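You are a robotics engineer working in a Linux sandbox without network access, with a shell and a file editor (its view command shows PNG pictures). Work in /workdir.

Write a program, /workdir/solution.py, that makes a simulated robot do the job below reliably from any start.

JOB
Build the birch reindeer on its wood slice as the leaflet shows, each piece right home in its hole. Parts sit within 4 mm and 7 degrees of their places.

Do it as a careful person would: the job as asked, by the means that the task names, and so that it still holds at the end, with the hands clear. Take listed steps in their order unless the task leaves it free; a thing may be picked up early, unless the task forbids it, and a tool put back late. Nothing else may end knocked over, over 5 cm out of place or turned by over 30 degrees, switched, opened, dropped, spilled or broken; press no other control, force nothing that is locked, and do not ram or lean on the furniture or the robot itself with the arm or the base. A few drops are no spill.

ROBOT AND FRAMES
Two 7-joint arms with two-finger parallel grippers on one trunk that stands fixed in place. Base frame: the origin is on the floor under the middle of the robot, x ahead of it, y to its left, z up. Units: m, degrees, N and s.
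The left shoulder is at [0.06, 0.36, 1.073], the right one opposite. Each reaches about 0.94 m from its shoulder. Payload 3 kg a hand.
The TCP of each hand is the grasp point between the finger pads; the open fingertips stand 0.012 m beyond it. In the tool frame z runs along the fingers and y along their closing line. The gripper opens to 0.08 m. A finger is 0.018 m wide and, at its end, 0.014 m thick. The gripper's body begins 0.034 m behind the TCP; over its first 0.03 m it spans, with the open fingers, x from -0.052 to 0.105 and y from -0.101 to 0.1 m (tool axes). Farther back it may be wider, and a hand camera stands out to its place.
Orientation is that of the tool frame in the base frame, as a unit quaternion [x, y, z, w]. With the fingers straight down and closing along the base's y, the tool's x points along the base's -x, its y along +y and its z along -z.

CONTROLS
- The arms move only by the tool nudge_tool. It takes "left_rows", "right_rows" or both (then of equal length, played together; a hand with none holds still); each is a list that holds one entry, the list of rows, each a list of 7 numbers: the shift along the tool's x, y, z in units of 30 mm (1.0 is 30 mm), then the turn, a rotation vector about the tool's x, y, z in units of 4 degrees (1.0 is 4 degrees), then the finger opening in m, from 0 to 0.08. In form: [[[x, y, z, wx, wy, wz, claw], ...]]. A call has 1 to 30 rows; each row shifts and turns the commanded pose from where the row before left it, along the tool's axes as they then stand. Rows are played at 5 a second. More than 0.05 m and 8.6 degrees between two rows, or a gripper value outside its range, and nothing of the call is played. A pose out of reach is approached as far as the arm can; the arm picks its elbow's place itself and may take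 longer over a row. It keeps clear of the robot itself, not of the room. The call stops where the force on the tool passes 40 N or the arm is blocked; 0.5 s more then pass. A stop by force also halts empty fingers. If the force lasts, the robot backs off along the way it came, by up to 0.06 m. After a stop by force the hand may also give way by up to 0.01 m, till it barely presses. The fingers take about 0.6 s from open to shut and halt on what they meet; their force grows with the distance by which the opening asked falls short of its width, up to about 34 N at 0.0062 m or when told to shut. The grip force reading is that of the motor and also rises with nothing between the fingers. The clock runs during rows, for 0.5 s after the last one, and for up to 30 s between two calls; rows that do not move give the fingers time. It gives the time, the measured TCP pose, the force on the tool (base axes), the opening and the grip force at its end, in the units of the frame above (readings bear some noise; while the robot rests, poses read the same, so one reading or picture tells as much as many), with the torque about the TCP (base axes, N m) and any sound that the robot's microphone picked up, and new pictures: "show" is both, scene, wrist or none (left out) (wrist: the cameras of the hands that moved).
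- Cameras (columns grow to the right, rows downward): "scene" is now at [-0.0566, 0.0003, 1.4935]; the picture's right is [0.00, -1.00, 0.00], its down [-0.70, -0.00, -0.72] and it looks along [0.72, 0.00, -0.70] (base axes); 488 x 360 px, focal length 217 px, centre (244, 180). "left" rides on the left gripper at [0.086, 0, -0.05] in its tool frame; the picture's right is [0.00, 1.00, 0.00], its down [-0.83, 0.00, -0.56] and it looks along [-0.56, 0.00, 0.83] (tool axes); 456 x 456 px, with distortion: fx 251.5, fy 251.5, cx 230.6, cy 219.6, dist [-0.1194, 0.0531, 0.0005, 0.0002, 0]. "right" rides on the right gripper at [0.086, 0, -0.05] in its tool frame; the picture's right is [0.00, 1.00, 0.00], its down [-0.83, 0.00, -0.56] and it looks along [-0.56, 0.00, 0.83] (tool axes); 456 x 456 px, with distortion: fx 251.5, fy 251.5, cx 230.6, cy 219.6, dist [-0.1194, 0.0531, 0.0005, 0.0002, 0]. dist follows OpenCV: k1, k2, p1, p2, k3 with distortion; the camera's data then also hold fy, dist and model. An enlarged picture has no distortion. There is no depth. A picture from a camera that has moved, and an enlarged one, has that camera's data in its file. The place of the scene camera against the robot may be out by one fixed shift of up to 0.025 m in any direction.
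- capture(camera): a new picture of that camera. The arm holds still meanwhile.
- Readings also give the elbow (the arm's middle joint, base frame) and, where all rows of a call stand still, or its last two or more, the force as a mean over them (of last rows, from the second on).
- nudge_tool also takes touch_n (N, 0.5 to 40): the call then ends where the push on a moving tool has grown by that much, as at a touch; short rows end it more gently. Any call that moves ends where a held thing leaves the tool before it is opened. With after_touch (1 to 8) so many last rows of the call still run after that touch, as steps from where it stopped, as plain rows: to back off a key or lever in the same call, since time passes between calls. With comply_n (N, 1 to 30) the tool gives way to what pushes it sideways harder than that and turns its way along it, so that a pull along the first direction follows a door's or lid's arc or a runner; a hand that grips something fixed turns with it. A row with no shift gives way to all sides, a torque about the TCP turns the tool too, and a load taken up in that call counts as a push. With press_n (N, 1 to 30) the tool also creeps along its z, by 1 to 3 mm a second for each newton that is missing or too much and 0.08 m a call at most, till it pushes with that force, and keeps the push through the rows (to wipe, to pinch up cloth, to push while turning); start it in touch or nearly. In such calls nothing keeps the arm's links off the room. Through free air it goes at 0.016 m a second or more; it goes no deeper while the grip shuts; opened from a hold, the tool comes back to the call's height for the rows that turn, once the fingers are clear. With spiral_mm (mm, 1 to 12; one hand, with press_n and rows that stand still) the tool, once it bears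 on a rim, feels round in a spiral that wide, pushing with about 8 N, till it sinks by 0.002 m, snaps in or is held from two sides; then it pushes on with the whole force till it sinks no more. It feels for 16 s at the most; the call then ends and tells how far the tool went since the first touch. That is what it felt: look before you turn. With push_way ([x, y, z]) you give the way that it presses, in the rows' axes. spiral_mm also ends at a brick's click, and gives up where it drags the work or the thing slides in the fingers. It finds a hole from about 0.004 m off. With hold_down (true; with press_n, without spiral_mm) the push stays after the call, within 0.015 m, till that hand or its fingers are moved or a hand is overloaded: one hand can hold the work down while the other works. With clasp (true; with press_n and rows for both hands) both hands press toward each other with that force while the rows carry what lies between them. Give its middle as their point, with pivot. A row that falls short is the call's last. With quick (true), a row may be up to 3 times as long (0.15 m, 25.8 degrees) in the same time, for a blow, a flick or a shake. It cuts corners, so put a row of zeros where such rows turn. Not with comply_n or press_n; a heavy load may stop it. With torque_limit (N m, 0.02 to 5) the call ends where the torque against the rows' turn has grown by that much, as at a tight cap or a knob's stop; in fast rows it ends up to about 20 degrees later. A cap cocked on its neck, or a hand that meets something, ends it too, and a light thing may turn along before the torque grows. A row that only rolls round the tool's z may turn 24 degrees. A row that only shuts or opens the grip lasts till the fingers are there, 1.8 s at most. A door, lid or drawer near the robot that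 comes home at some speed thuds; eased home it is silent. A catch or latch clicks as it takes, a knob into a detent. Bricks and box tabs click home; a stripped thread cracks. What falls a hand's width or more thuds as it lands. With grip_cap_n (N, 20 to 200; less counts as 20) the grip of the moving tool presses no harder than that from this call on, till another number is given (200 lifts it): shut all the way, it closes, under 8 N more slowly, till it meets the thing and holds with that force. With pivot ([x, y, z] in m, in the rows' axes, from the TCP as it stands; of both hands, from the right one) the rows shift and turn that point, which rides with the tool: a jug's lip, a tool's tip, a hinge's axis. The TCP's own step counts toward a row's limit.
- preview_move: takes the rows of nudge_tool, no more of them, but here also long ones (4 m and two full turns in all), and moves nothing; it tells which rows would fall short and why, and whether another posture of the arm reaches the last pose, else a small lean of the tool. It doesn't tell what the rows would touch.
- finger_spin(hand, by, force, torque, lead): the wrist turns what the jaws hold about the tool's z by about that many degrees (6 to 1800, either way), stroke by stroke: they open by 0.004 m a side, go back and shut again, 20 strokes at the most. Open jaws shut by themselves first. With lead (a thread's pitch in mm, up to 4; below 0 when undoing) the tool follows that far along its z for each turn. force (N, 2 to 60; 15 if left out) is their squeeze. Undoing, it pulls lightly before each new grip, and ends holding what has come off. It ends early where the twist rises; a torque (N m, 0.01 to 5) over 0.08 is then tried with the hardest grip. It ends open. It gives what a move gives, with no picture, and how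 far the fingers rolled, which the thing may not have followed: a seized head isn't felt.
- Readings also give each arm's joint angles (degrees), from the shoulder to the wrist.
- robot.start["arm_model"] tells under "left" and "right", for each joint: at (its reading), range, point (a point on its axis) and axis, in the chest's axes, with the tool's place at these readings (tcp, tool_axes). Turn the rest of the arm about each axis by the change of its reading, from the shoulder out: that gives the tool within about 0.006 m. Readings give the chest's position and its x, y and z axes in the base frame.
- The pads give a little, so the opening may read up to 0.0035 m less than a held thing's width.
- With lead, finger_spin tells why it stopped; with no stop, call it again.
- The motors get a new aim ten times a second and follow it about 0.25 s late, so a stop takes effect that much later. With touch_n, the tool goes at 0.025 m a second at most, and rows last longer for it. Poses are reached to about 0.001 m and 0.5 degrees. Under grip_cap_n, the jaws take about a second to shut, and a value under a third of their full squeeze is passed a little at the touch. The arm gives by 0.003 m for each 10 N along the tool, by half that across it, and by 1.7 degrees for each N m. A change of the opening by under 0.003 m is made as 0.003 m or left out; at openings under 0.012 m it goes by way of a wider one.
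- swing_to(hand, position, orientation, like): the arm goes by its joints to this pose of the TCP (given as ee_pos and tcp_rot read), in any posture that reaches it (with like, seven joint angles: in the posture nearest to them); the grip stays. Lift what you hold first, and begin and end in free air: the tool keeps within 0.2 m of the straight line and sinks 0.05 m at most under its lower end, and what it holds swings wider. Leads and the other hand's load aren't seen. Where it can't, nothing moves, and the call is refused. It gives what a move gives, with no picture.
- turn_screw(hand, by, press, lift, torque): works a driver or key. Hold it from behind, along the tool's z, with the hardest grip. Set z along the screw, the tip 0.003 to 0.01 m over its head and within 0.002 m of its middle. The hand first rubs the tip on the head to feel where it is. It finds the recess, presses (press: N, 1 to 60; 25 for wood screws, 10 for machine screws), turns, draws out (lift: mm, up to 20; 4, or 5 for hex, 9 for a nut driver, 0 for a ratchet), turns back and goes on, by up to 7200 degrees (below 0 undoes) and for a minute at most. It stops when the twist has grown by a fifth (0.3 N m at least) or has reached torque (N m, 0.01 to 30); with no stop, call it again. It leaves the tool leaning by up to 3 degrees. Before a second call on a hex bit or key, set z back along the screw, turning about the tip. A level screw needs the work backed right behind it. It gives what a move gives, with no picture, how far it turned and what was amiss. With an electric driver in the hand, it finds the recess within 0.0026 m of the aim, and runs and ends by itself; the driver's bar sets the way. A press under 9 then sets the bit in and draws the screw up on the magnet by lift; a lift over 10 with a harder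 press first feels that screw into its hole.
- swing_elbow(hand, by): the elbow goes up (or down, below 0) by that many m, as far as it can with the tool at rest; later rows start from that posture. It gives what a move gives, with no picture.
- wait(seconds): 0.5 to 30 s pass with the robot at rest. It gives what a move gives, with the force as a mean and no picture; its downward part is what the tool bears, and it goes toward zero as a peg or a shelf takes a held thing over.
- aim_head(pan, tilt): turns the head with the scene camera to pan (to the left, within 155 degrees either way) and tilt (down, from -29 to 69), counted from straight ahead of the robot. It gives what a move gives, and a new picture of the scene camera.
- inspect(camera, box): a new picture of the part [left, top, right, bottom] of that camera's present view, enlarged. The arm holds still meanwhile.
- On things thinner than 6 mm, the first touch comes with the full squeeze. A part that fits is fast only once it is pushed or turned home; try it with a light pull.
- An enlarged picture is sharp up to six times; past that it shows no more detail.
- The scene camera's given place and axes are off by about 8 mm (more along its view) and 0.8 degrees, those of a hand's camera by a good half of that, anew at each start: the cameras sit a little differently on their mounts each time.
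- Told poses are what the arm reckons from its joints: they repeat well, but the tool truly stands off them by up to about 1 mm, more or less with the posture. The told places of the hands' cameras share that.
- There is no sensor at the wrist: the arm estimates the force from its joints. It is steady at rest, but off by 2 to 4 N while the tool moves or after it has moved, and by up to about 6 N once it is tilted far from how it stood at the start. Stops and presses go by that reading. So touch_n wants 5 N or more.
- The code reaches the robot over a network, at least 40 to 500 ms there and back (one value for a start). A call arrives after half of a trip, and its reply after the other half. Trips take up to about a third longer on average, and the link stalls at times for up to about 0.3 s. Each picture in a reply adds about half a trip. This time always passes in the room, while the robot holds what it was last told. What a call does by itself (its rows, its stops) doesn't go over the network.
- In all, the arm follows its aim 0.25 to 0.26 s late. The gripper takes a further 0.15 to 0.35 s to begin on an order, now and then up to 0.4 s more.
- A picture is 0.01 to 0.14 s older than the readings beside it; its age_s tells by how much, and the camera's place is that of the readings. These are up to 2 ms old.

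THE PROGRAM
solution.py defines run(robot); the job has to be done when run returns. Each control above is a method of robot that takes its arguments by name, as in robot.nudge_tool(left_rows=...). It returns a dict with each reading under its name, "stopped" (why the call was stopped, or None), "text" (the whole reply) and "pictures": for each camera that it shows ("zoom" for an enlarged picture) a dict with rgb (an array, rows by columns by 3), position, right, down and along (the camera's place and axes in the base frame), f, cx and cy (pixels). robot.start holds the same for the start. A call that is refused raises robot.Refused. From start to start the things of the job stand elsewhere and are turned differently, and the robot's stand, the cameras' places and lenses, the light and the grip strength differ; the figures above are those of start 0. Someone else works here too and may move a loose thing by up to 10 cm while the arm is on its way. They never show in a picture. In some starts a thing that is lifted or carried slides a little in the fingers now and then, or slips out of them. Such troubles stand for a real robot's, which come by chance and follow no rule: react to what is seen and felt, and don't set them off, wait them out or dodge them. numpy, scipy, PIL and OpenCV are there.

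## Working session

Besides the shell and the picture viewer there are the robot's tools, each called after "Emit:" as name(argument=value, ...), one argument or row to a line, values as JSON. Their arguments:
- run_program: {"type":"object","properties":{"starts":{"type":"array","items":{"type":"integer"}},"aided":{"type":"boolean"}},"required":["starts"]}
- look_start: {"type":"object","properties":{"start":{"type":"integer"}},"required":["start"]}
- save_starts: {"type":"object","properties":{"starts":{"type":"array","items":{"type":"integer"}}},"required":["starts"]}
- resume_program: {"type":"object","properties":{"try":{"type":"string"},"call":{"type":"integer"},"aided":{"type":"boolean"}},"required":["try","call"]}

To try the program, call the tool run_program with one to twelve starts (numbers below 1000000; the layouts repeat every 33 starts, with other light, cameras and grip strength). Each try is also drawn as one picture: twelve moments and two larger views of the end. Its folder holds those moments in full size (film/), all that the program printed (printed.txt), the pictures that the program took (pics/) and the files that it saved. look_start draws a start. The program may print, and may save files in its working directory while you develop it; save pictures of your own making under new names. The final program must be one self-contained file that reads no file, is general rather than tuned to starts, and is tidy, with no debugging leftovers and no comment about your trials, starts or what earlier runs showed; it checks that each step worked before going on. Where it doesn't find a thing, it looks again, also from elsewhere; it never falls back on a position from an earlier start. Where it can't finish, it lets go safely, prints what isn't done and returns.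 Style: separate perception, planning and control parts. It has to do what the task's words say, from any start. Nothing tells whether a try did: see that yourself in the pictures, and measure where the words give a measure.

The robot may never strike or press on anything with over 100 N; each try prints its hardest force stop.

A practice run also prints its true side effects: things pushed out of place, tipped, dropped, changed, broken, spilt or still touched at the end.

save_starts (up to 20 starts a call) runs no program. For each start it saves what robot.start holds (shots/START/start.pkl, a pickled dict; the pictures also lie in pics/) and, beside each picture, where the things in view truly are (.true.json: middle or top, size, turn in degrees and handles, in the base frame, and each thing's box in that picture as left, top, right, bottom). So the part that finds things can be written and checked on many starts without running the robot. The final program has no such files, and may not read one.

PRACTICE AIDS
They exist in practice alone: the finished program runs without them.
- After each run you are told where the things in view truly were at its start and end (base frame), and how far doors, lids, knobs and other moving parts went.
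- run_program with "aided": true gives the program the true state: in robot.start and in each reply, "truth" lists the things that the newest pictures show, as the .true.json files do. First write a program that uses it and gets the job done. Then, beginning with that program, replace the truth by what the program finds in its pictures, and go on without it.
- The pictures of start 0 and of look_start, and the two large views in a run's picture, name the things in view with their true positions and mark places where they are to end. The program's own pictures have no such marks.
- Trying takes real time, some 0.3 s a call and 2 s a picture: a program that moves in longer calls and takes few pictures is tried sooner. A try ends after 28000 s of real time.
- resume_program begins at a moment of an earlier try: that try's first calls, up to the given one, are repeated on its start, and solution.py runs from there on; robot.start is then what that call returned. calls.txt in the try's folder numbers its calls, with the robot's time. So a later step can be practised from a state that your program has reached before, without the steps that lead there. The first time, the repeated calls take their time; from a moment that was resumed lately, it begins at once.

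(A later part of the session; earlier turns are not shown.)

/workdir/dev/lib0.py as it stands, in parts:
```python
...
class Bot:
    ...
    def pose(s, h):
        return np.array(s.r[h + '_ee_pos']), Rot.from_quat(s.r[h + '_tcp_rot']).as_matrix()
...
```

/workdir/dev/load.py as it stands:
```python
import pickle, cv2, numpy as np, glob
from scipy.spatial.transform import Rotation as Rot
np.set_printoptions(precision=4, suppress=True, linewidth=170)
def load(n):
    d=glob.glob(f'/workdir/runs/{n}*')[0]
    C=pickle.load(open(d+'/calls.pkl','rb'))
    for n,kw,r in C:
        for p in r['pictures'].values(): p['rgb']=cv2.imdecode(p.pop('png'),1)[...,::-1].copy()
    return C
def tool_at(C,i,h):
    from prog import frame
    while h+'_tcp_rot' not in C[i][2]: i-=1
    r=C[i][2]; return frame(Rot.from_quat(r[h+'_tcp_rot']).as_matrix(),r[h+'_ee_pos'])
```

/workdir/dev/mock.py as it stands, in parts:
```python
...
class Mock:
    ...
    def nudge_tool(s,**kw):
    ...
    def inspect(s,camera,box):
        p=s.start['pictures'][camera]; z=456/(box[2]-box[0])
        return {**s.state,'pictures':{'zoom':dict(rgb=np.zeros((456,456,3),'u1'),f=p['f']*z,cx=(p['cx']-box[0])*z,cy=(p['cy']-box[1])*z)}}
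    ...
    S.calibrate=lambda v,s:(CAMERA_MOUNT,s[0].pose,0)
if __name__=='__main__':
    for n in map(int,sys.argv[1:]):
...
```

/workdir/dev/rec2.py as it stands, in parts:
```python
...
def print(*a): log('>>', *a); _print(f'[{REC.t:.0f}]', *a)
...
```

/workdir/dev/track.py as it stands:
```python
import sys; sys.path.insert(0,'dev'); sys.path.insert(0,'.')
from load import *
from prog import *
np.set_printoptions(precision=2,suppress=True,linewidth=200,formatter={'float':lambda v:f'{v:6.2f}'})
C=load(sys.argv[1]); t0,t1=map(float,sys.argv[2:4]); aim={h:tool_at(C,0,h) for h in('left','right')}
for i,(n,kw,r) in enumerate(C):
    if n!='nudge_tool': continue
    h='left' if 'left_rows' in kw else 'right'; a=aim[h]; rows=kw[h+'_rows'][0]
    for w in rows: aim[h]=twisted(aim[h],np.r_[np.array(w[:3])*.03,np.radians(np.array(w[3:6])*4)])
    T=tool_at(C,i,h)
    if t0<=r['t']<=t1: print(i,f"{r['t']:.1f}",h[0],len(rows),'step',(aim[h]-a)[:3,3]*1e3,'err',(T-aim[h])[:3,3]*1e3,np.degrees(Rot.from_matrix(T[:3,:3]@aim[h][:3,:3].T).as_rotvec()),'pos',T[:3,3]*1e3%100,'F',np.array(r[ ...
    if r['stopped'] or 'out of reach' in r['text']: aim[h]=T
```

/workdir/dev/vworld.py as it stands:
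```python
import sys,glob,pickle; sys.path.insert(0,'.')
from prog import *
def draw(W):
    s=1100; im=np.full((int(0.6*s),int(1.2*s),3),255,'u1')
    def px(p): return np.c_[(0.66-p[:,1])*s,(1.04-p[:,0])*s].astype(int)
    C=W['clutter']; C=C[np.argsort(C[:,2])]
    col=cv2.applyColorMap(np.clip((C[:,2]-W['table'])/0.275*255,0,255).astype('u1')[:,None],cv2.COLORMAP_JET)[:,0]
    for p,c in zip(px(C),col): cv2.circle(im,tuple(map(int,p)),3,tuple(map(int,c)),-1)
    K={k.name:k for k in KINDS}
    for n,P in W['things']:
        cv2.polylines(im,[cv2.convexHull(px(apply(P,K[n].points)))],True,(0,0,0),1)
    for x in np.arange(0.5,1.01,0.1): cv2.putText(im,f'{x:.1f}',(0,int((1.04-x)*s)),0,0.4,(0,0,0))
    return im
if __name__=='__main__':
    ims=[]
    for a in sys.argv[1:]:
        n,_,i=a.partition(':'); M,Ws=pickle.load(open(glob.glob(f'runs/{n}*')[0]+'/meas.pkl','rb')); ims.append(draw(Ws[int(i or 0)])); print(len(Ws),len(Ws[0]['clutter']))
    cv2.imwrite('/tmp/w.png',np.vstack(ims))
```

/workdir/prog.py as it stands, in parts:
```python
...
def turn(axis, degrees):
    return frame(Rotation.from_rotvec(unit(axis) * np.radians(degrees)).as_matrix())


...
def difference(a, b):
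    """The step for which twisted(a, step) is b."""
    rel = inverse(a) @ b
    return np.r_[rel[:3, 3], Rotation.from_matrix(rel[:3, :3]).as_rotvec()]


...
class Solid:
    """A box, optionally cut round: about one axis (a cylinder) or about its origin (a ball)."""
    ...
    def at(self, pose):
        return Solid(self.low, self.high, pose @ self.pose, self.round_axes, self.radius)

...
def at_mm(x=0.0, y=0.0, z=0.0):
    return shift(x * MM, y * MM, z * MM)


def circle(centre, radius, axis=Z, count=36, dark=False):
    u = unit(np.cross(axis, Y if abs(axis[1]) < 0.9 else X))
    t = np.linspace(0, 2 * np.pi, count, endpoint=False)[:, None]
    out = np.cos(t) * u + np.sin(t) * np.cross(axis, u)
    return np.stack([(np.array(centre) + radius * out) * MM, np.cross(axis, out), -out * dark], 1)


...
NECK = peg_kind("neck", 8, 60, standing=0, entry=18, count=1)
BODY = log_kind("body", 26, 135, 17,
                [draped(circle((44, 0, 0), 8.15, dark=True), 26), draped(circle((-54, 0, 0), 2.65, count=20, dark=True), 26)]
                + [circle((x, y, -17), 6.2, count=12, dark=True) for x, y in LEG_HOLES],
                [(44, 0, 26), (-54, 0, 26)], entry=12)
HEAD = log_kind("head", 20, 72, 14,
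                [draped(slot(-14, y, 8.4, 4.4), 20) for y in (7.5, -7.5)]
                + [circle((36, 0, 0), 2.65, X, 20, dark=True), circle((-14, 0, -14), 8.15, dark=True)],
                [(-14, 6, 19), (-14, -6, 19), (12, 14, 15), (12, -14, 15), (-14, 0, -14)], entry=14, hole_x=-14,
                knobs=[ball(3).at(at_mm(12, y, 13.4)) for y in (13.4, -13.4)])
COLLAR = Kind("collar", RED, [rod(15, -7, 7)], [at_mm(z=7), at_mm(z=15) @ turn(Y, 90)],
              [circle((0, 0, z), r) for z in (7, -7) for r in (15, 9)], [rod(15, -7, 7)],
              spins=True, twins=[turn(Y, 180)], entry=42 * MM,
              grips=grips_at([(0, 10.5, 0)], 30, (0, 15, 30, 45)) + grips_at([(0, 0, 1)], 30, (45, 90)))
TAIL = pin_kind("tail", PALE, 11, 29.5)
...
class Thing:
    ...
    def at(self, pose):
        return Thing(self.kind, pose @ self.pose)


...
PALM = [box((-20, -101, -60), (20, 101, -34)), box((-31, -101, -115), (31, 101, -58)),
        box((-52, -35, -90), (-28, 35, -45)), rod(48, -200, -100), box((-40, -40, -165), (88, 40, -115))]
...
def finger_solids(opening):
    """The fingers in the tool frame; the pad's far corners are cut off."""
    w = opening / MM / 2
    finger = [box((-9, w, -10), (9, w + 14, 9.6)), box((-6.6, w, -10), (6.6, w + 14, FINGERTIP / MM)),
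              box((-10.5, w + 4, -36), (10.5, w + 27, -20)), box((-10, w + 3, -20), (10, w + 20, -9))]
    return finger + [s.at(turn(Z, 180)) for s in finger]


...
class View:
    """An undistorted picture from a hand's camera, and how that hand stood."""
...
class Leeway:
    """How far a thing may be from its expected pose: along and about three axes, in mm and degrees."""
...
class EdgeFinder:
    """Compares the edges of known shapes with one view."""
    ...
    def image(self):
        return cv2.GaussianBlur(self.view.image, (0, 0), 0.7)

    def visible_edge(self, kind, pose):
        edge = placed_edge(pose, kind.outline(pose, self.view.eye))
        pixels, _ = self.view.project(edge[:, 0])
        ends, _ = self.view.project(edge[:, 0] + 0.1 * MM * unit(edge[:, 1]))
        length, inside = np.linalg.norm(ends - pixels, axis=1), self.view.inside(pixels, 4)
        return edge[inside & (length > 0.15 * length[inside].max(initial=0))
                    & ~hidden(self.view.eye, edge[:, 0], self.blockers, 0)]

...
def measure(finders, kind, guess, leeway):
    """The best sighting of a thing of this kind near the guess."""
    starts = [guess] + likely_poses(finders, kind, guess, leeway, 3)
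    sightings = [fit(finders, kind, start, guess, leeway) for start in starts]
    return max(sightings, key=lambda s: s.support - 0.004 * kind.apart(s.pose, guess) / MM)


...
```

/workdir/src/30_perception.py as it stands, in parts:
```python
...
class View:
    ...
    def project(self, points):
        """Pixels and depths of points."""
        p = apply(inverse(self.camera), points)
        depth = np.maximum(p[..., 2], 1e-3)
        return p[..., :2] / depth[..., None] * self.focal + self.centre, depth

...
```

```bash
cd /workdir && awk '($1>452 && $1<480) || ($1>661 && $1<690) || ($1>825 && $1<1080)' runs/018_start65/log.txt | cut -c1-170
```

```text
 452.1 measure #52 body SEATED x2 sup 0.74 n391 d [1.  0.8 0.6] [-0.5  0.   0. ] 
 452.1 check body proud 0.6 twist 0.0 
 452.1 >> The body is in.
 452.1 plan_fetch neck left 0.0 tilt 0 grip [ 0.  0. 19.]  
 464.7 measure #53 neck STANDING x1 sup 0.80 n131 d [1.1 1.2 0.6] [-0.2  0.  -0. ] 
 470.6 home_in miss [0.32 0.28 0.52] 0.18 
 471.8 take width 15.9 
 473.4 plan_peek [ 0.02  0.07 14.  ] tilt 0 
 475.3    !! 214 ['heard: thud', 'stopped in row 6 (left hand): the held thing left the tool; the commanded pose is now the measured one']
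 475.3 >> Setback: the neck is no longer in the left hand.
 661.2 measure #73 tail SEATED x2 sup 0.91 n96 d [-0.   0.4  0.4] [-0.  0. -0.] 
 661.2 check tail proud 0.4 twist -0.0 
 661.2 >> The tail is in.
 661.2 plan_fetch collar left 0.0 tilt 0 grip [ 0.   0.  10.5]  
 676.0 measure #74 collar STANDING x1 sup 0.91 n96 d [ 1.4 -0.2  0.3] [ 0.1  0.2 -0. ] 
 681.9 home_in miss [ 0.13 -0.69 -0.23] 0.18 
 683.6 take width 29.0 
 685.4 plan_peek [-24.95  -1.06  14.04] tilt 0 
 688.4    !! 315 ['heard: thud', 'stopped in row 9 (left hand): the held thing left the tool; the commanded pose is now the measured one']
 688.4 >> Setback: the collar is no longer in the left hand.
 842.3 measure #90 head STANDING x1 sup 0.96 n241 d [2.2 0.2 1.5] [0.1 0.3 2.6] 
 842.3 measure #91 head STANDING x1 sup 0.64 n221 d [2.1 0.2 1.4] [-0.1  0.2  2.6] 
 848.6 home_in miss [ 0.11 -0.15  0.25] 0.35 
 850.4 take width 38.3 
 852.2 plan_peek [  0.97 -25.11  29.89] tilt 1 
 864.6 measure #92 body GUIDE x1 sup 0.82 n133 d [-0.2  0.9 -0.1] [-0.2  0.6  0.1] 
 864.6 measure #93 body ARMS x1 sup 0.79 n109 d [-1.4 -1.8 -0.7] [-0.   0.1  0.1] 
 864.6 measure #94 head LOAD x2 sup 0.83 n382 d [0.2 0.7 0.1] [-0.2  0.1  0.1] 
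 864.6 line_up eye-tip [  94. -237.   88.] arm err [1.28 1.75 0.76] load [-0.07  0.67  4.93] 
 870.9 home_in miss [-0.    0.23  0.34] 0.39 
 872.7 glide at [ 0.3  0.  -6.9] lag [1.1 0.  0.6] F [2.1, 0.6, 1.2] w 38.3 
 874.1 glide at [  0.1   0.1 -10.5] lag [1.1 0.1 1.3] F [3.0, 0.5, 0.6] w 38.3 
 875.6 glide at [ -0.5   0.1 -14.9] lag [0.4 0.1 1.1] F [3.0, 0.5, 0.0] w 38.3 
 876.4 slide_in True 
 880.4 measure #95 head SEATED x2 sup 0.32 n456 d [ 3.8  0.7 -1.7] [ 0.5  3.5 -1.4] 
 880.4 check head proud -1.7 twist -1.4 
 880.4 >> The head is in.
 880.4 plan_fetch antler right 0.8 tilt 15 grip [13.  0. 37.]  
 897.9 measure #96 antler STANDING x1 sup 0.81 n92 d [-1.3 -0.5  0.2] [0.  0.9 0.1] 
 897.9 measure #97 antler STANDING x1 sup 0.57 n77 d [-0.6 -0.  -0.1] [0.3 0.1 0.6] 
 903.8 home_in miss [-0.56  0.61  0.04] 0.34 
 905.1 take width 4.1 
 906.7 plan_peek [ 0.27  0.85 13.97] tilt 15 
 924.0 measure #98 head GUIDE x1 sup 0.51 n181 d [-0.9  1.2 -0.3] [-0.1 -0.1 -1.3] 
 924.0 measure #99 head ARMS x1 sup 0.26 n237 d [1.  0.9 0.4] [-0.1 -0.1 -0. ] 
 924.0 measure #100 antler LOAD x1 sup 0.83 n101 d [ 0.1 -0.2 -1.5] [-0.3 -1.  -0.3] 
 924.0 line_up eye-tip [118. 236.  58.] arm err [0. 0. 0.] load [13.2   0.37 35.69] 
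 930.3 home_in miss [ 0.27  0.17 -0.3 ] 0.42 
 932.1 glide at [ 0.5 -0.3 -6.2] lag [ 0.1 -1.5 -1. ] F [-2.8, -1.1, 1.1] w 4.1 
 932.1 measure #101 head GUIDE x1 sup 0.50 n170 d [ 0.9 -1.1 -0.2] [-0.1 -0.1 -1.1] 
 932.1 measure #102 head ARMS x1 sup 0.25 n214 d [ 0.5  1.2 -1.7] [-0.1  0.   0. ] 
 932.1 measure #103 antler LOAD x1 sup 0.85 n92 d [-2.2  0.   0.4] [-0.1 -1.5  0.1] 
 932.1 line_up eye-tip [121. 235.  80.] arm err [0. 0. 0.] load [12.14  0.42 36.36] 
 932.1 has_entered False [ 2.53 -0.93 -4.94] 
 935.6 slide_in False 
 942.1 plan_peek [ 0.26  0.88 13.97] tilt 17 
 952.6 measure #104 head GUIDE x1 sup 0.50 n179 d [-0.   1.1 -0.2] [-0.1  0.   0.5] 
 952.6 measure #105 head ARMS x1 sup 0.26 n237 d [0.3 0.7 0.6] [-0.  -0.1  0. ] 
 952.6 measure #106 antler LOAD x1 sup 0.81 n99 d [ 0.4 -0.   0.1] [ 0.1  0.  -0.1] 
 952.6 line_up eye-tip [117. 236.  59.] arm err [0. 0. 0.] load [12.52  0.4  36.3 ] 
 958.8 home_in miss [-0.    0.25  0.49] 0.38 
 960.6 glide at [ 1.   0.3 -2.3] lag [ 0.7 -0.5  2.8] F [-2.3, -0.8, 5.5] w 4.1 
 962.9 slide_in False 
 969.4 plan_peek [ 0.26  0.9  13.97] tilt 17 
 980.0 measure #107 head GUIDE x1 sup 0.53 n186 d [ 0.9  1.6 -0.1] [-0.1  0.   2. ] 
 980.0 measure #108 head ARMS x1 sup 0.26 n238 d [ 1.   0.1 -1.3] [-0.1  0.  -0. ] 
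 980.0 measure #109 antler LOAD x1 sup 0.84 n101 d [ 0.6 -0.   0. ] [ 0.1  0.7 -0.3] 
 980.0 line_up eye-tip [117. 237.  59.] arm err [0. 0. 0.] load [12.63  0.35 36.31] 
 986.2 home_in miss [-0.03  0.04  0.58] 0.39 
 988.1 glide at [ 0.9 -0.6 -2.6] lag [ 1.  -1.2  2.6] F [-2.6, -0.7, 5.7] w 4.1 
 990.3 slide_in False 
 996.8 plan_peek [ 0.23  0.93 13.97] tilt 16 
1007.3 measure #110 head GUIDE x1 sup 0.47 n180 d [ 0.6 -1.6 -0.3] [-0.1  0.1  0.3] 
1007.3 measure #111 head ARMS x1 sup 0.26 n238 d [ 0.8  1.2 -1.4] [-0.1  0.1 -0.1] 
1007.3 measure #112 antler LOAD x1 sup 0.80 n101 d [ 1.9 -0.  -0.3] [-0.   1.6  0.4] 
1007.3 line_up eye-tip [115. 236.  59.] arm err [0. 0. 0.] load [13.38  0.41 35.87] 
1014.3 home_in miss [ 0.2  -0.01  0.45] 0.38 
1016.2 glide at [-0.3  0.  -2.5] lag [-0.2 -0.9  3.6] F [-1.3, 0.1, 4.1] w 4.1 
1019.3 slide_in False 
1025.9 plan_peek [ 0.25  0.95 13.97] tilt 15 
1036.4 measure #113 head GUIDE x1 sup 0.47 n184 d [ 0.4  1.2 -0.3] [-0.1  0.2 -0.1] 
1036.4 measure #114 head ARMS x1 sup 0.26 n237 d [ 1.1 -0.7 -1.6] [-0.  -0.1  0. ] 
1036.4 measure #115 antler LOAD x1 sup 0.85 n107 d [ 2.1 -0.  -0.4] [-0.1  1.8  0.3] 
1036.4 line_up eye-tip [115. 236.  59.] arm err [0. 0. 0.] load [14.18  0.51 35.42] 
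1042.8 home_in miss [ 0.53 -0.82 -0.18] 0.33 
1044.6 glide at [ 0.6 -0.3 -2. ] lag [ 0.4 -0.5  4.4] F [-3.6, 0.9, 6.0] w 4.1 
1047.0 slide_in False 
1053.5 plan_peek [ 0.29  0.98 13.96] tilt 13 
1063.9 measure #116 head GUIDE x1 sup 0.57 n184 d [ 0.4 -0.4 -0.5] [-0.1  0.1 -0. ] 
1063.9 measure #117 head ARMS x1 sup 0.26 n237 d [ 0.9  0.7 -0.6] [-0.1  0.1 -0.1] 
1063.9 measure #118 antler LOAD x1 sup 0.85 n99 d [ 1.5 -0.  -0.5] [ 0.   1.6 -0. ] 
1063.9 line_up eye-tip [116. 236.  58.] arm err [0. 0. 0.] load [14.54  0.52 34.94] 
1070.2 home_in miss [-0.58 -0.31  0.9 ] 0.40 
1072.0 glide at [ 0.8 -0.2 -1.2] lag [-0.  -0.4  4.1] F [-1.9, 1.2, 6.9] w 4.1 
1074.4 slide_in False 
1074.4 >> Setback: the antler does not go into its hole.
```

```bash
cd /workdir && cat > dev/vmeas.py <<'EOF'
"""vmeas.py run size idx...: pictures of measurements with the fitted edges."""
import sys,glob; sys.path.insert(0,'dev'); sys.path.insert(0,'.')
from load import *
def tiles(run,size,ids,dots=True):
    C=load(run); M,_=pickle.load(open(glob.glob(f'runs/{run}*')[0]+'/meas.pkl','rb')); out=[]
    for i in ids:
        for v in M[i]['views']:
            im=C[v['pic']][2]['pictures']['zoom']['rgb'][...,::-1]; k=size/len(im); im=cv2.resize(im,(size,size),interpolation=cv2.INTER_CUBIC)
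            if dots:
                for p in (v['dots']+.5)*k-.5: cv2.circle(im,tuple(int(c*4) for c in p),4,(0,255,0),-1,cv2.LINE_AA,2)
            cv2.putText(im,f"#{i} {M[i]['name']} {M[i]['support']:.2f} p{v['pic']}",(3,14),0,0.45,(0,255,255),1,cv2.LINE_AA); out.append(im)
    return out
def save(T,cols):
    T=T+[T[0]*0]*(-len(T)%cols); cv2.imwrite('/tmp/w.png',np.vstack([np.hstack(T[i:i+cols]) for i in range(0,len(T),cols)]))
if __name__=='__main__':
    size=int(sys.argv[2]); T=tiles(sys.argv[1],size,map(int,sys.argv[3:])); save(T,min(len(T),1600//size))
EOF
python dev/vmeas.py 018_start53 400 73 74 75 116 71 66
```

```text
(no output)
```

View /tmp/w.png

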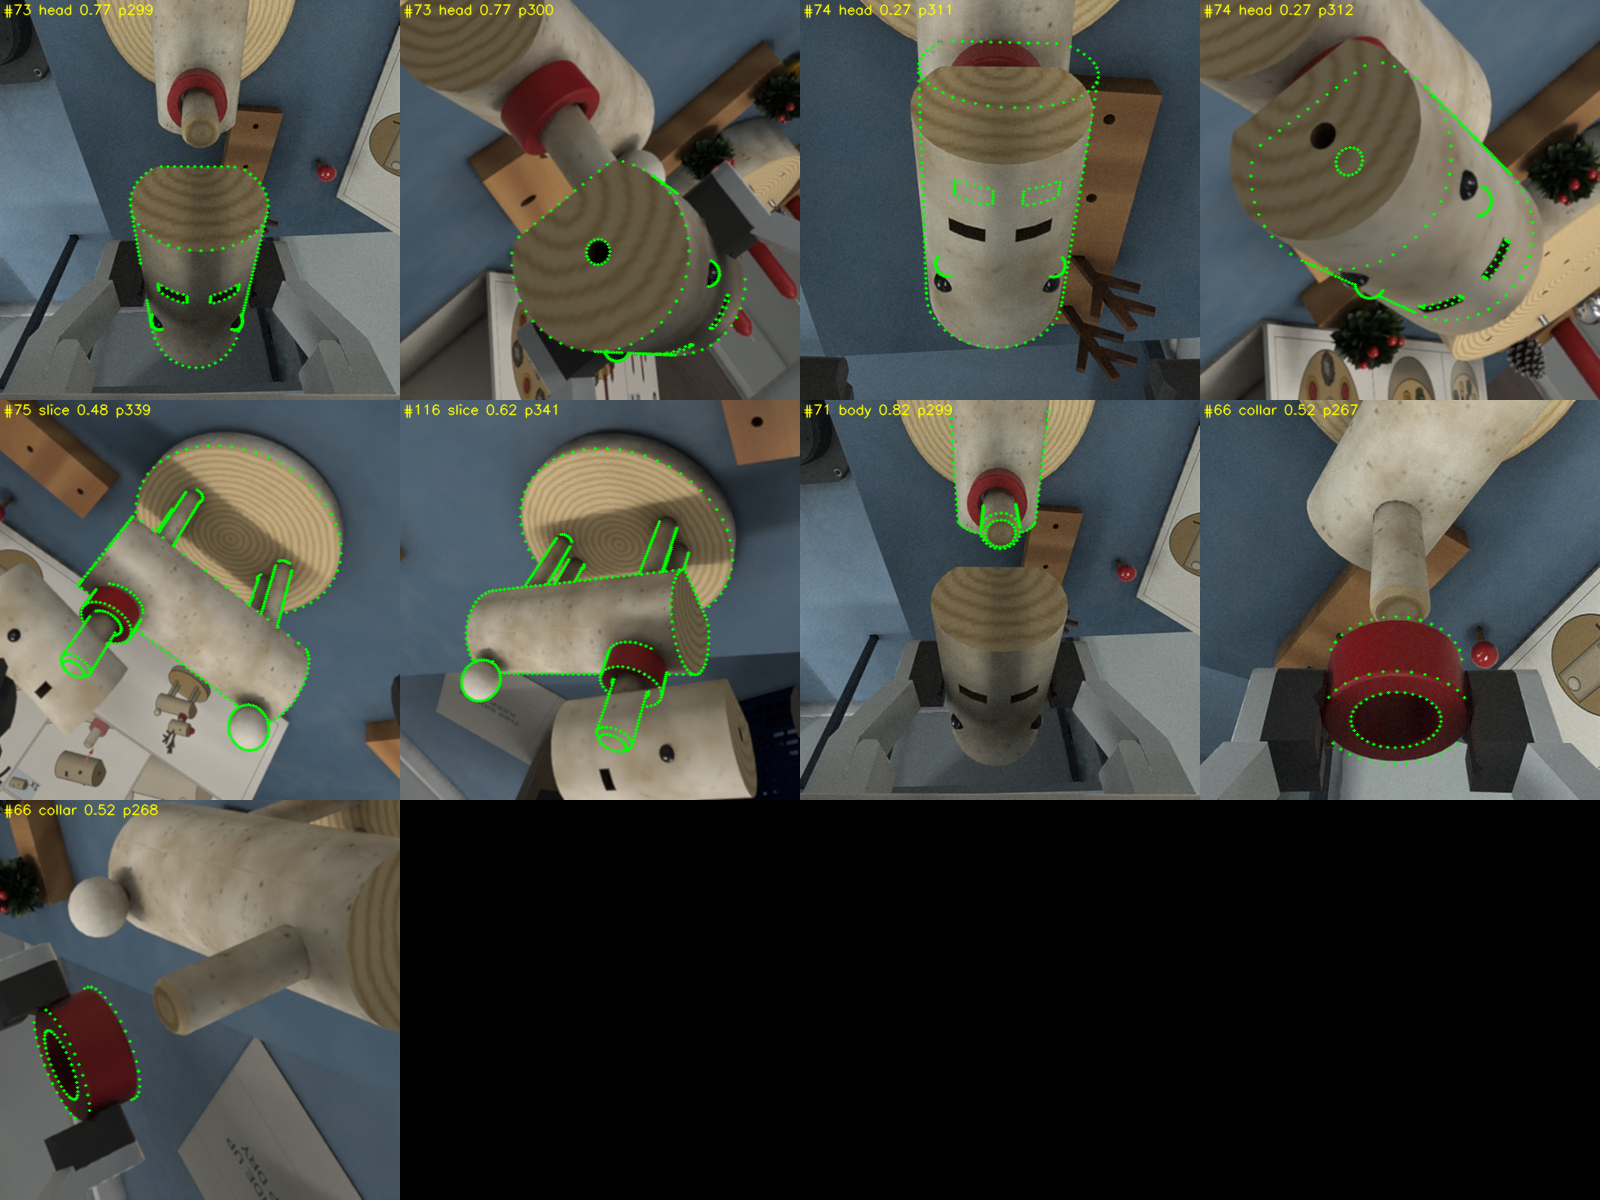

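```bash
cd /workdir && cat > dev/refit.py <<'EOF'
import sys,glob; sys.path.insert(0,'dev'); sys.path.insert(0,'.')
from load import *
from prog import *
np.set_printoptions(precision=2,suppress=True,linewidth=200)
class Run:
    def __init__(s,run):
        s.C=load(run); s.M,s.W=pickle.load(open(glob.glob(f'runs/{run}*')[0]+'/meas.pkl','rb'))
    def view(s,v,hands=True):
        n,kw,r=s.C[v['pic']]; p=r['pictures']['zoom']; sol=[]
        for h in ('left','right'):
            i=v['pic']
            while h+'_width' not in s.C[i][2]: i-=1
            sol+=[b.at(tool_at(s.C,i,h)) for b in finger_solids(s.C[i][2][h+'_width'])+PALM]
        return View(p['rgb'].astype('f4'),p['f'],np.array([p['cx'],p['cy']])-.5,v['tool'],v['mount'],sol if hands else [])
    def views(s,i): return [s.view(v) for v in s.M[i]['views']]
    def finders(s,i):
        out=[]
        for v in s.M[i]['views']:
            f=EdgeFinder(s.view(v),[]); f.blockers=[Solid(*b) for b in v['blockers']]; out.append(f)
        return out
def rel(a,b): d=difference(a,b); return np.r_[d[:3]*1e3,np.degrees(d[3:])]
EOF
cat > /tmp/a.py <<'EOF'
import sys; sys.path.insert(0,'dev')
from refit import *
for run,ids in (('018_start53',None),('018_start65',None)):
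    R=Run(run); t0={'018_start53':745,'018_start65':882}[run]
    for i,m in enumerate(R.M):
        if m['name']=='body' and m['lw']=='SEATED' and m['t']>t0:
            V=R.views(i); B=measure([EdgeFinder(v,[]) for v in V],BODY,m['pose'],Leeway((2,2,1),(.5,.5,1))); body=Thing(BODY,B.pose)
            H=measure([EdgeFinder(v,[]) for v in V],HEAD,B.pose@at_mm(62.5,0,66),Leeway((2,2,2),(1,1,2))); head=Thing(HEAD,H.pose)
            N=measure([EdgeFinder(v,body.solids+head.solids+Thing(COLLAR,B.pose@at_mm(44,0,33)).solids) for v in V],NECK,B.pose@at_mm(44,0,38),Leeway((2,2,.2),(.3,.3,2)))
            T=measure([EdgeFinder(v,body.solids+head.solids) for v in V],TAIL,B.pose@at_mm(-54,0,37.5),Leeway((2,2,2),(.3,.3,2)))
            Cc=measure([EdgeFinder(v,body.solids+head.solids) for v in V],COLLAR,B.pose@at_mm(44,0,33),Leeway((2,2,2),(.3,.3,2)))
            print(run,i,f'{B.support:.2f} {H.support:.2f} head',rel(B.pose,H.pose),f'neck {N.support:.2f} {N.samples}',rel(B.pose,N.pose)[:2],'tail',rel(B.pose,T.pose)[:3],'collar',rel(B.pose,Cc.pose)[:3])
EOF
OMP_NUM_THREADS=1 python /tmp/a.py
```

```text
018_start53 121 0.59 0.28 head [64.97  3.53 66.28 -0.45  1.96 -3.48] neck 0.55 7 [45.67  0.09] tail [-54.01  -0.18  38.16] collar [44.89 -0.18 33.51]
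018_start53 129 0.49 0.38 head [62.82 -2.23 62.93  1.65  1.8   3.47] neck 0.00 0 [44. -0.] tail [-54.1   -0.43  38.65] collar [44.87 -0.84 33.45]
018_start53 136 0.54 0.52 head [62.06 -1.05 71.7   0.56  0.99 -0.31] neck 0.53 24 [46.67 -0.37] tail [-54.28  -0.59  38.36] collar [44.88 -1.1  32.77]
018_start53 144 0.54 0.30 head [63.49 -0.18 63.31  0.16  0.51  1.95] neck 0.20 1 [44.14 -0.1 ] tail [-54.07  -0.59  38.06] collar [44.95 -0.66 33.54]
018_start53 151 0.59 0.32 head [63.59 -1.31 71.09  0.3   0.81  0.62] neck 0.68 22 [45.98  0.06] tail [-54.31  -0.26  38.3 ] collar [44.67 -0.54 32.74]
018_start53 158 0.55 0.30 head [63.61 -0.39 63.6  -0.02  0.72  1.65] neck 0.20 1 [43.64  0.26] tail [-54.13  -0.38  38.06] collar [44.91 -0.44 33.41]
018_start65 165 0.57 0.30 head [61.78 -3.24 63.48  0.1   4.72  0.05] neck 0.33 2 [44.95 -1.66] tail [-54.17   0.2   37.84] collar [44.95 -2.01 33.63]
018_start65 188 0.57 0.24 head [62.68 -3.71 64.37  0.4   2.57 -2.61] neck 0.33 2 [45.23 -2.23] tail [-54.44   0.3   37.71] collar [45.53 -2.56 33.89]
018_start65 202 0.55 0.26 head [62.64 -4.31 69.25 -0.37  1.59  0.77] neck 0.81 18 [45.37 -2.02] tail [-54.03   0.25  38.13] collar [44.83 -1.62 34.39]
018_start65 220 0.57 0.29 head [63.77 -5.33 63.3   0.25  1.92  0.35] neck 0.33 5 [43.66 -0.46] tail [-53.43  -0.28  38.61] collar [46.08 -2.23 31.61]
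018_start65 232 0.57 0.41 head [62.98 -4.08 65.98  2.79  5.07 -3.5 ] neck 0.50 4 [45.82 -1.93] tail [-54.11   0.22  37.89] collar [45.77 -2.48 34.12]
018_start65 244 0.61 0.31 head [63.83 -4.48 62.51 -0.    1.95 -1.21] neck 0.26 4 [43.69 -0.41] tail [-54.11  -0.66  39.05] collar [45.5  -1.94 33.35]
018_start65 256 0.57 0.38 head [62.9  -3.86 65.76  2.01  3.34 -5.14] neck 0.43 3 [45.71 -1.82] tail [-54.1    0.2   37.89] collar [45.66 -2.37 34.17]
018_start65 268 0.60 0.33 head [64.88 -5.37 63.14  1.43  0.65 -1.53] neck 0.29 4 [43.66 -0.45] tail [-53.56   0.04  38.38] collar [45.43 -1.88 33.78]
```

```bash
cd /workdir && cat > /tmp/a.py <<'EOF'
import sys; sys.path.insert(0,'dev')
from refit import *
import vmeas
T=[]
def show(V,things):
    for v in V:
        im=np.ascontiguousarray(v.image[...,::-1].astype('u1'))
        for t in things:
            f=EdgeFinder(v,[s for o in things if o is not t for s in o.solids])
            for p in v.project(f.visible_edge(t.kind,t.pose)[:,0])[0]: cv2.circle(im,tuple(int(c*4) for c in p),4,(0,255,0),-1,cv2.LINE_AA,2)
        T.append(cv2.resize(im,(400,400),interpolation=cv2.INTER_AREA))
for run,i in (('018_start53',74),('018_start65',95),('018_start65',99),('018_start65',105)):
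    R=Run(run); m=R.M[i]; V=R.views(i); seat=R.M[95 if i>95 else i]['guess']; F=R.finders(i) if m['views'][0]['blockers'] else [EdgeFinder(v,[]) for v in V]
    best=max((measure(F,HEAD,seat@at_mm(4,0,-2)@turn(Y,p),Leeway((2,2,2),(2,2,2))) for p in (0,3,6,9)),key=lambda s:s.support)
    print(run,i,f'{best.support:.2f}',rel(seat,best.pose)); show(V,[Thing(HEAD,best.pose)])
vmeas.save(T,4)
EOF
OMP_NUM_THREADS=1 python /tmp/a.py
```

```text
018_start53 74 0.74 [ 5.02  0.53 -1.67 -0.37 10.52  0.12]
018_start65 95 0.93 [ 4.53  0.61 -1.68 -0.87  9.72 -0.07]
018_start65 99 0.91 [ 4.95  0.33 -2.4  -1.18  9.45 -0.16]
018_start65 105 0.91 [ 5.24 -0.2  -2.41 -0.74  9.8  -1.03]
```

View /tmp/w.png

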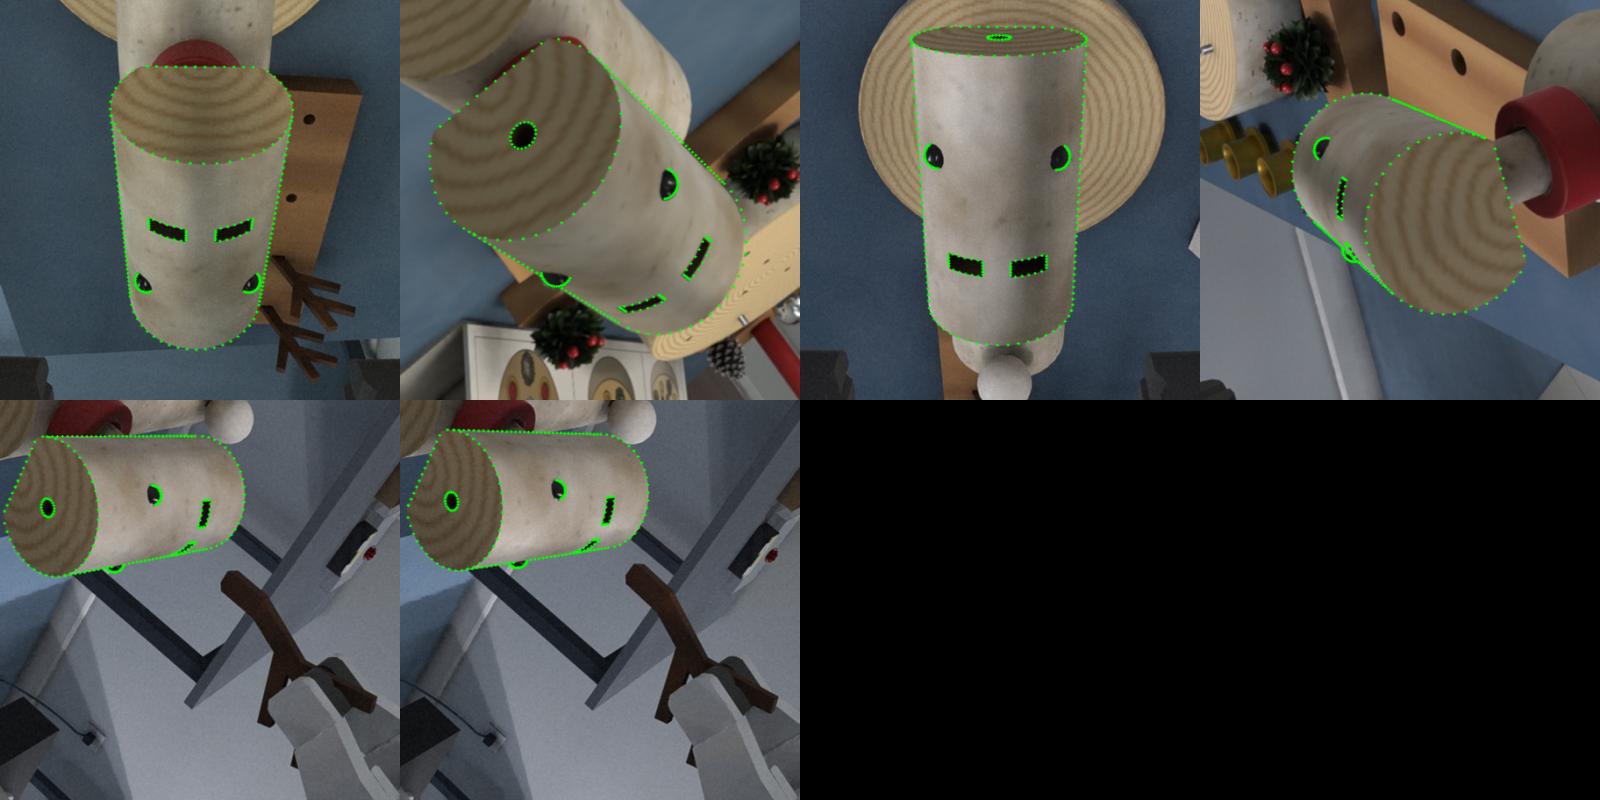

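```bash
cd /workdir && awk '$2>722 && $2<745' runs/018_start53/calls.txt | cut -c1-110 | head -30; head -3 runs/018_start53/calls.txt | cut -c1-200; python dev/track.py 018_start53 730 745; cat dev/rec.py | head -30
```

```text
298 724.0 s nudge_tool
299 724.4 s inspect
300 725.3 s inspect
301 728.0 s nudge_tool
302 729.5 s nudge_tool
303 730.6 s nudge_tool
304 731.7 s nudge_tool
305 733.9 s nudge_tool
306 735.6 s nudge_tool
307 737.3 s nudge_tool
308 738.4 s nudge_tool
309 739.9 s nudge_tool
310 743.0 s nudge_tool
311 743.4 s inspect
312 744.0 s inspect
1 3.8 s nudge_tool
2 6.9 s nudge_tool
3 7.3 s inspect
303 730.6 l 1 step [  1.25  -0.64  -3.91] err [ -1.91   0.50   1.85] [ -0.14  -0.09   0.29] pos [ 76.60  67.20  32.20] F [ -0.40   0.50  -0.50] 
304 731.7 l 1 step [  0.59   0.10  -2.68] err [ -2.40   0.30   1.43] [ -0.14  -0.09   0.29] pos [ 76.70  67.10  29.10] F [ -1.20  -0.60  -1.60] 
305 733.9 l 6 step [  0.09  -0.05  -6.50] err [ -2.30   0.55   1.23] [ -0.14  -0.09   0.29] pos [ 76.90  67.30  22.40] F [ -0.40  -0.50  -1.20] 
306 735.6 l 4 step [  0.06  -0.03  -4.25] err [ -2.16   0.58   1.38] [ -0.14  -0.09   0.29] pos [ 77.10  67.30  18.30] F [ -0.30  -0.90  -0.50] 
307 737.3 l 4 step [  0.06  -0.03  -4.25] err [ -2.22   0.61   1.23] [ -0.14  -0.09   0.29] pos [ 77.10  67.30  13.90] F [  0.00  -0.90  -0.60] 
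308 738.4 l 1 step [ -0.01   0.01   0.77] err [ -2.11   0.50   0.56] [ -0.14  -0.09   0.29] pos [ 77.20  67.20  14.00] F [  0.00  -0.90  -0.50] 
309 739.9 l 1 step [  0.00   0.00   0.00] err [ -2.11   0.50   0.56] [ -0.14  -0.09   0.29] pos [ 77.20  67.20  14.00] F [ -0.10  -0.90  -0.10] 
310 743.0 l 11 step [ -0.83   0.15  59.99] err [ -2.08   0.85   0.87] [ -0.14  -0.09   0.29] pos [ 76.40  67.70  74.30] F [ -0.60  -0.70  -0.70] 

class Rec:
    """Development only: records every call."""
    def __init__(s, robot):
        s._r = robot; s.start = robot.start; s.Refused = robot.Refused; s.calls = [('start', {}, s._slim(robot.start))]
    def _slim(s, r):
        o = {k: v for k, v in r.items() if k not in ('pictures', 'arm_model')}
        o['pictures'] = {c: {**{k: v for k, v in p.items() if k != 'rgb'}, 'png': cv2.imencode('.jpg', p['rgb'][..., ::-1], [cv2.IMWRITE_JPEG_QUALITY, 97, cv2.IMWRITE_JPEG_SAMPLING_FACTOR, cv2.IMWRITE_JPEG_SAMPLING_FACTOR_444])[1]} for c, p in (r.get('pictures') or {}).items()}
        return o
    def __getattr__(s, n):
        f = getattr(s._r, n)
        def g(**kw):
            r = f(**kw); s.calls.append((n, kw, s._slim(r))); return r
        return g
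    def save(s):
        pickle.dump(s.calls, open('calls.pkl', 'wb'))
_run = run
def run(robot):
    rec = Rec(robot)
    try: _run(rec)
    finally: rec.save()
```

```bash
cd /workdir && python - <<'EOF'
import sys; sys.path.insert(0,'dev')
from load import *
C=load('018_start53'); print(C[311][1],C[312][1],C[309][1])
EOF
cat > dev/e10.py <<'EOF'
import pickle, cv2, numpy as np
def run(robot):
    def go(z,w,n=2,**k):
        r=robot.nudge_tool(left_rows=[[[0,0,z/30/n,0,0,0,w]]*n+[[0,0,0,0,0,0,w]]*2],**k)
        print(z,np.round(np.array(r['left_ee_pos'])*1e3,1),r['left_ft_force'],r['left_width'],r['stopped'],[l for l in r['text'].split('\n') if 'heard' in l]); return r
    for k in range(12):
        r=go(1.5,0)
        if r['left_ft_force'][2]>16 or r['stopped']: break
    robot.inspect(camera='right',box=[130,130,330,330])
    go(-3,0); go(0,0.052); go(-60,0.052,10)
    robot.inspect(camera='left',box=[130,130,330,330]); robot.inspect(camera='right',box=[130,130,330,330])
EOF
cat dev/e10.py dev/rec.py > solution.py
```

```text
{'camera': 'left', 'box': [149, 142, 322, 315]} {'camera': 'right', 'box': [182, 232, 259, 309]} {'left_rows': [[[0.0, 0.0, 0.0, 0.0, 0.0, 0.0, 0.052000000000000005]]]}
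```

Emit:
resume_program(
  try="018_start53",
  call=307,
)

```text
start 53: the program ran to its end; ended at 763 s after 15 calls; force stops 0; side effects: none; picture: runs/019_start53/film.png
truly, at the start (base frame, m): small birch slice middle [0.682, 0.023, 0.752], turned -93.0 degrees; thin birch leg middle [0.759, 0.395, 0.788], turned -106.0 degrees; thin birch leg middle [0.817, 0.378, 0.788], turned -106.0 degrees; thin birch leg middle [0.744, 0.342, 0.788], turned -106.0 degrees; thin birch leg middle [0.802, 0.325, 0.788], turned -106.0 degrees; reindeer body middle [0.599, -0.196, 0.761], turned -75.0 degrees; thick birch neck middle [0.706, 0.204, 0.77], turned -16.0 degrees; red collar ring middle [0.738, 0.155, 0.747], turned 172.0 degrees; reindeer head middle [0.655, 0.171, 0.757], turned 83.0 degrees; brown antler middle [0.736, -0.239, 0.781], turned -8.0 degrees; brown antler middle [0.742, -0.194, 0.781], turned -8.0 degrees; red nose middle [0.823, -0.155, 0.758], turned 19.0 degrees; white pompom tail middle [0.807, 0.073, 0.76], turned 9.0 degrees; boxwood pick middle [0.618, 0.46, 0.773], turned -90.0 degrees; boxwood pick middle [0.696, 0.46, 0.773], turned -90.0 degrees; leg block middle [0.773, 0.334, 0.75], turned -106.0 degrees
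truly, at the end (base frame, m): small birch slice middle [0.682, 0.024, 0.752], turned -94.0 degrees; thin birch leg middle [0.674, 0.066, 0.792], turned -125.0 degrees; thin birch leg middle [0.696, 0.065, 0.792], turned 131.0 degrees; thin birch leg middle [0.691, -0.019, 0.792], turned -140.0 degrees; thin birch leg middle [0.669, -0.017, 0.792], turned -91.0 degrees; reindeer body middle [0.683, 0.024, 0.844], turned 87.0 degrees; thick birch neck middle [0.68, -0.021, 0.878], turned -48.0 degrees; red collar ring middle [0.68, -0.021, 0.873], turned -163.0 degrees; reindeer head middle [0.678, -0.039, 0.909], turned 87.0 degrees; brown antler middle [0.742, -0.194, 0.781], turned -8.0 degrees; red nose middle [0.823, -0.155, 0.758], turned 19.0 degrees; white pompom tail middle [0.686, 0.078, 0.868], turned -144.0 degrees; antler block middle [0.729, -0.165, 0.75], turned -8.0 degrees; reindeer leaflet middle [0.959, -0.005, 0.873], turned -91.0 degrees; leg block middle [0.773, 0.334, 0.75], turned -106.0 degrees
1.5 [677.3 -32.9 913.3] [-0.5, -0.5, 1.9] 0.0384 None []
1.5 [677.7 -32.7 913.1] [-1.0, -0.6, 6.0] 0.0384 None []
1.5 [678.  -33.1 913. ] [-1.3, 0.1, 7.4] 0.0384 None []
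1.5 [678.1 -33.1 912.9] [-1.1, -0.6, 10.0] 0.0384 None []
1.5 [677.8 -32.9 912.9] [-0.5, -1.0, 11.4] 0.0384 None []
1.5 [678.2 -33.7 912.4] [0.0, -1.0, 12.8] 0.0384 None []
1.5 [678.2 -34.2 912. ] [0.0, -1.2, 14.3] 0.0384 None []
1.5 [678.3 -34.3 911.8] [-0.1, -1.6, 15.7] 0.0384 None []
1.5 [678.5 -34.7 911.3] [-0.4, -1.9, 16.9] 0.0384 None []
-3 [678.2 -34.7 911.3] [-0.2, -1.6, 12.8] 0.0384 None []
0 [677.9 -34.7 912.1] [-0.4, -0.2, -1.2] 0.0524 None []
-60 [677. -32. 962.] [-0.1, -1.1, -1.0] 0.0524 None []
```

```bash
cd /workdir && awk '($1>1225 && $1<1490)' runs/018_start65/log.txt | grep -v "slice GUIDE\|leg \|plan_peek\|home_in\|ARMS" | cut -c1-230; python dev/vworld.py 018_start65:1 018_start65:3
```

```text
1232.1 glide at [ 0.2 -0.4 -3.4] lag [0.8 1.4 0. ] F [-1.4, -0.4, 3.4] w 4.1 
1234.1 slide_in False 
1234.1 >> Setback: the antler does not go into its hole.
1254.2 find slice[736 -27 764]-15 
1254.2 plan_review [array([-0.13,  0.23,  0.23]), array([0.16, 0.18, 0.26])] 
1266.6 measure #188 body SEATED x2 sup 0.88 n224 d [0.1 0.3 0.1] [-0.3 -0.1  0.5] 
1266.6 check body proud 0.6 twist 0.4 
1266.6 measure #189 neck SEATED x2 sup 0.17 n8 d [-1.   1.9  0.1] [-0.1 -0.1 -0. ] 
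1266.6 check neck proud 0.0 twist 0.0 
1266.6 measure #190 tail SEATED x2 sup 0.79 n96 d [-0.2  0.2 -0.2] [ 0. -0.  0.] 
1266.6 check tail proud 0.2 twist -0.0 
1266.6 measure #191 collar SEATED x2 sup 0.68 n91 d [ 0.9  0.8 -0.2] [ 2.8 -0.1 -0.4] 
1266.6 check collar proud 0.3 twist -0.0 
1266.6 measure #192 head SEATED x2 sup 0.92 n464 d [ 0.  -0.   0.1] [ 0.9  0.2 -0.7] 
1266.6 check head proud -2.1 twist 0.2 
1279.3 measure #193 head GUIDE x1 sup 0.86 n191 d [ 0.2 -0.6 -0.4] [0.  0.1 0.1] 
1279.3 measure #194 antler LOAD x1 sup 0.79 n95 d [ 3.4  0.1 -0.4] [-0.2  7.7 -0.2] 
1279.3 line_up NO WITNESS 
1279.3 >> Setback: the antler cannot be put in as it is held.
1290.0 measure #195 antler LOAD x1 sup 0.84 n95 d [ 0.1  0.  -0.2] [0.1 0.4 0.1] 
1294.4 glide at [-0.7  0.8 -2. ] lag [-1.5  1.3 -0.5] F [0.3, 1.6, 1.7] w 4.1 
1351.9 find slice[735 -29 764]105 
1351.9 plan_review [array([-0.17, -0.19,  0.22]), array([ 0.16, -0.16,  0.26])] (2.5s)
1364.8 measure #202 body SEATED x2 sup 0.87 n220 d [-0.   0.  -0.4] [ 0.1 -0.  -0. ] 
1364.8 check body proud 0.2 twist 0.4 
1364.8 measure #203 neck SEATED x2 sup 0.73 n22 d [ 1.9 -1.4 -0.1] [0.1 0.2 0. ] 
1364.8 check neck proud 0.0 twist 0.0 
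1364.8 measure #204 tail SEATED x2 sup 0.70 n96 d [ 0.3 -0.2 -0. ] [ 0. -0. -0.] 
1364.8 check tail proud 0.6 twist -0.0 
1364.8 measure #205 collar SEATED x2 sup 0.57 n147 d [-0.4 -0.1 -1.3] [1.9 1.1 1.2] 
1364.8 check collar proud -0.7 twist 0.0 
1364.8 measure #206 head SEATED x2 sup 0.86 n339 d [0.1 0.  0. ] [ 0.1  0.  -0.1] 
1364.8 check head proud -2.1 twist 0.2 
1364.8 plan_fetch antler right 0.3 tilt 15 grip [10.  0. 28.]  
1380.8 measure #207 antler STANDING x1 sup 0.83 n98 d [0.9 0.9 0.4] [ 0.2  0.3 -2.4] 
1380.8 measure #208 antler STANDING x1 sup 0.61 n77 d [ 0.4 -0.8  0. ] [ 0.  -0.1 -2.6] 
1387.7 take width 4.1 
1398.7 measure #209 head GUIDE x1 sup 0.92 n118 d [ 2.5  2.2 -0.2] [-0.1 -0.  -0.1] 
1398.7 measure #210 antler LOAD x1 sup 0.86 n79 d [ 0.3 -0.3  0.1] [-0.2  0.5 -0.3] 
1398.7 line_up NO WITNESS 
1408.2 glide at [-0.8 -0.9 -6.9] lag [ 0.2  0.8 -2.4] F [-1.8, -1.0, -1.1] w 4.1 
1408.2 measure #211 head GUIDE x1 sup 0.92 n103 d [ 0.4  0.1 -0.1] [-0.  0. -0.] 
1408.2 measure #212 antler LOAD x1 sup 0.84 n72 d [-0.5 -0.1  0.3] [0.  0.1 0.1] 
1408.2 line_up NO WITNESS 
1408.2 has_entered True [ 0.99 -0.35 -5.28] 
1410.3 glide at [ -2.   -1.8 -11.7] lag [-0.6  0.9 -2. ] F [1.0, 1.1, -0.9] w 4.1 
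1411.9 glide at [ -2.5  -3.  -16.9] lag [-0.7  0.6 -2.1] F [-3.0, 1.1, -1.4] w 4.1 
1412.7 slide_in True 
1416.8 measure #213 antler SEATED x1 sup 0.70 n219 d [ 0.2 -0.5  1.9] [ 0.7  1.1 -2.3] 
1416.8 check antler proud 1.9 twist -2.2 
1416.8 >> The antler is in.
1416.8 plan_fetch antler NONE 
1416.8 >> Setback: no way was found to bring the antler to its place.
1472.6 find slice[736 -29 764]107 
1472.6 plan_review [array([-0.17, -0.18,  0.25]), array([ 0.16, -0.16,  0.29])] (2.7s)
1485.8 measure #220 body SEATED x2 sup 0.87 n257 d [ 0.1 -0.7 -0.2] [ 0.3 -0.1 -0.5] 
1485.8 check body proud 0.0 twist -0.2 
1485.8 measure #221 neck SEATED x2 sup 0.68 n20 d [ 2.9 -3.2 -0.2] [ 0.1  0.1 -0. ] 
1485.8 check neck proud 0.0 twist 0.0 
1485.8 measure #222 tail SEATED x2 sup 0.68 n96 d [ 0.6 -0.9  0.2] [ 0.  0. -0.] 
1485.8 check tail proud 1.1 twist 0.0 
1485.8 measure #223 collar SEATED x2 sup 0.59 n142 d [ 1.  -1.7 -0.5] [-0.3  0.6  1. ] 
1485.8 check collar proud -1.0 twist 0.0 
1485.8 measure #224 head SEATED x2 sup 0.84 n324 d [-0.5  0.3  0.3] [ 0.  -0.  -0.5] 
1485.8 check head proud -2.0 twist 0.2 
1485.8 measure #225 antler SEATED x2 sup 0.52 n518 d [ 0.5  0.4 -0.3] [ 2.  -0.6  0.7] 
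1485.8 check antler proud 1.4 twist -1.0 
1485.8 plan_fetch antler NONE 
1485.8 >> Setback: no way was found to bring the antler to its place.
9 14055
9 14055
```

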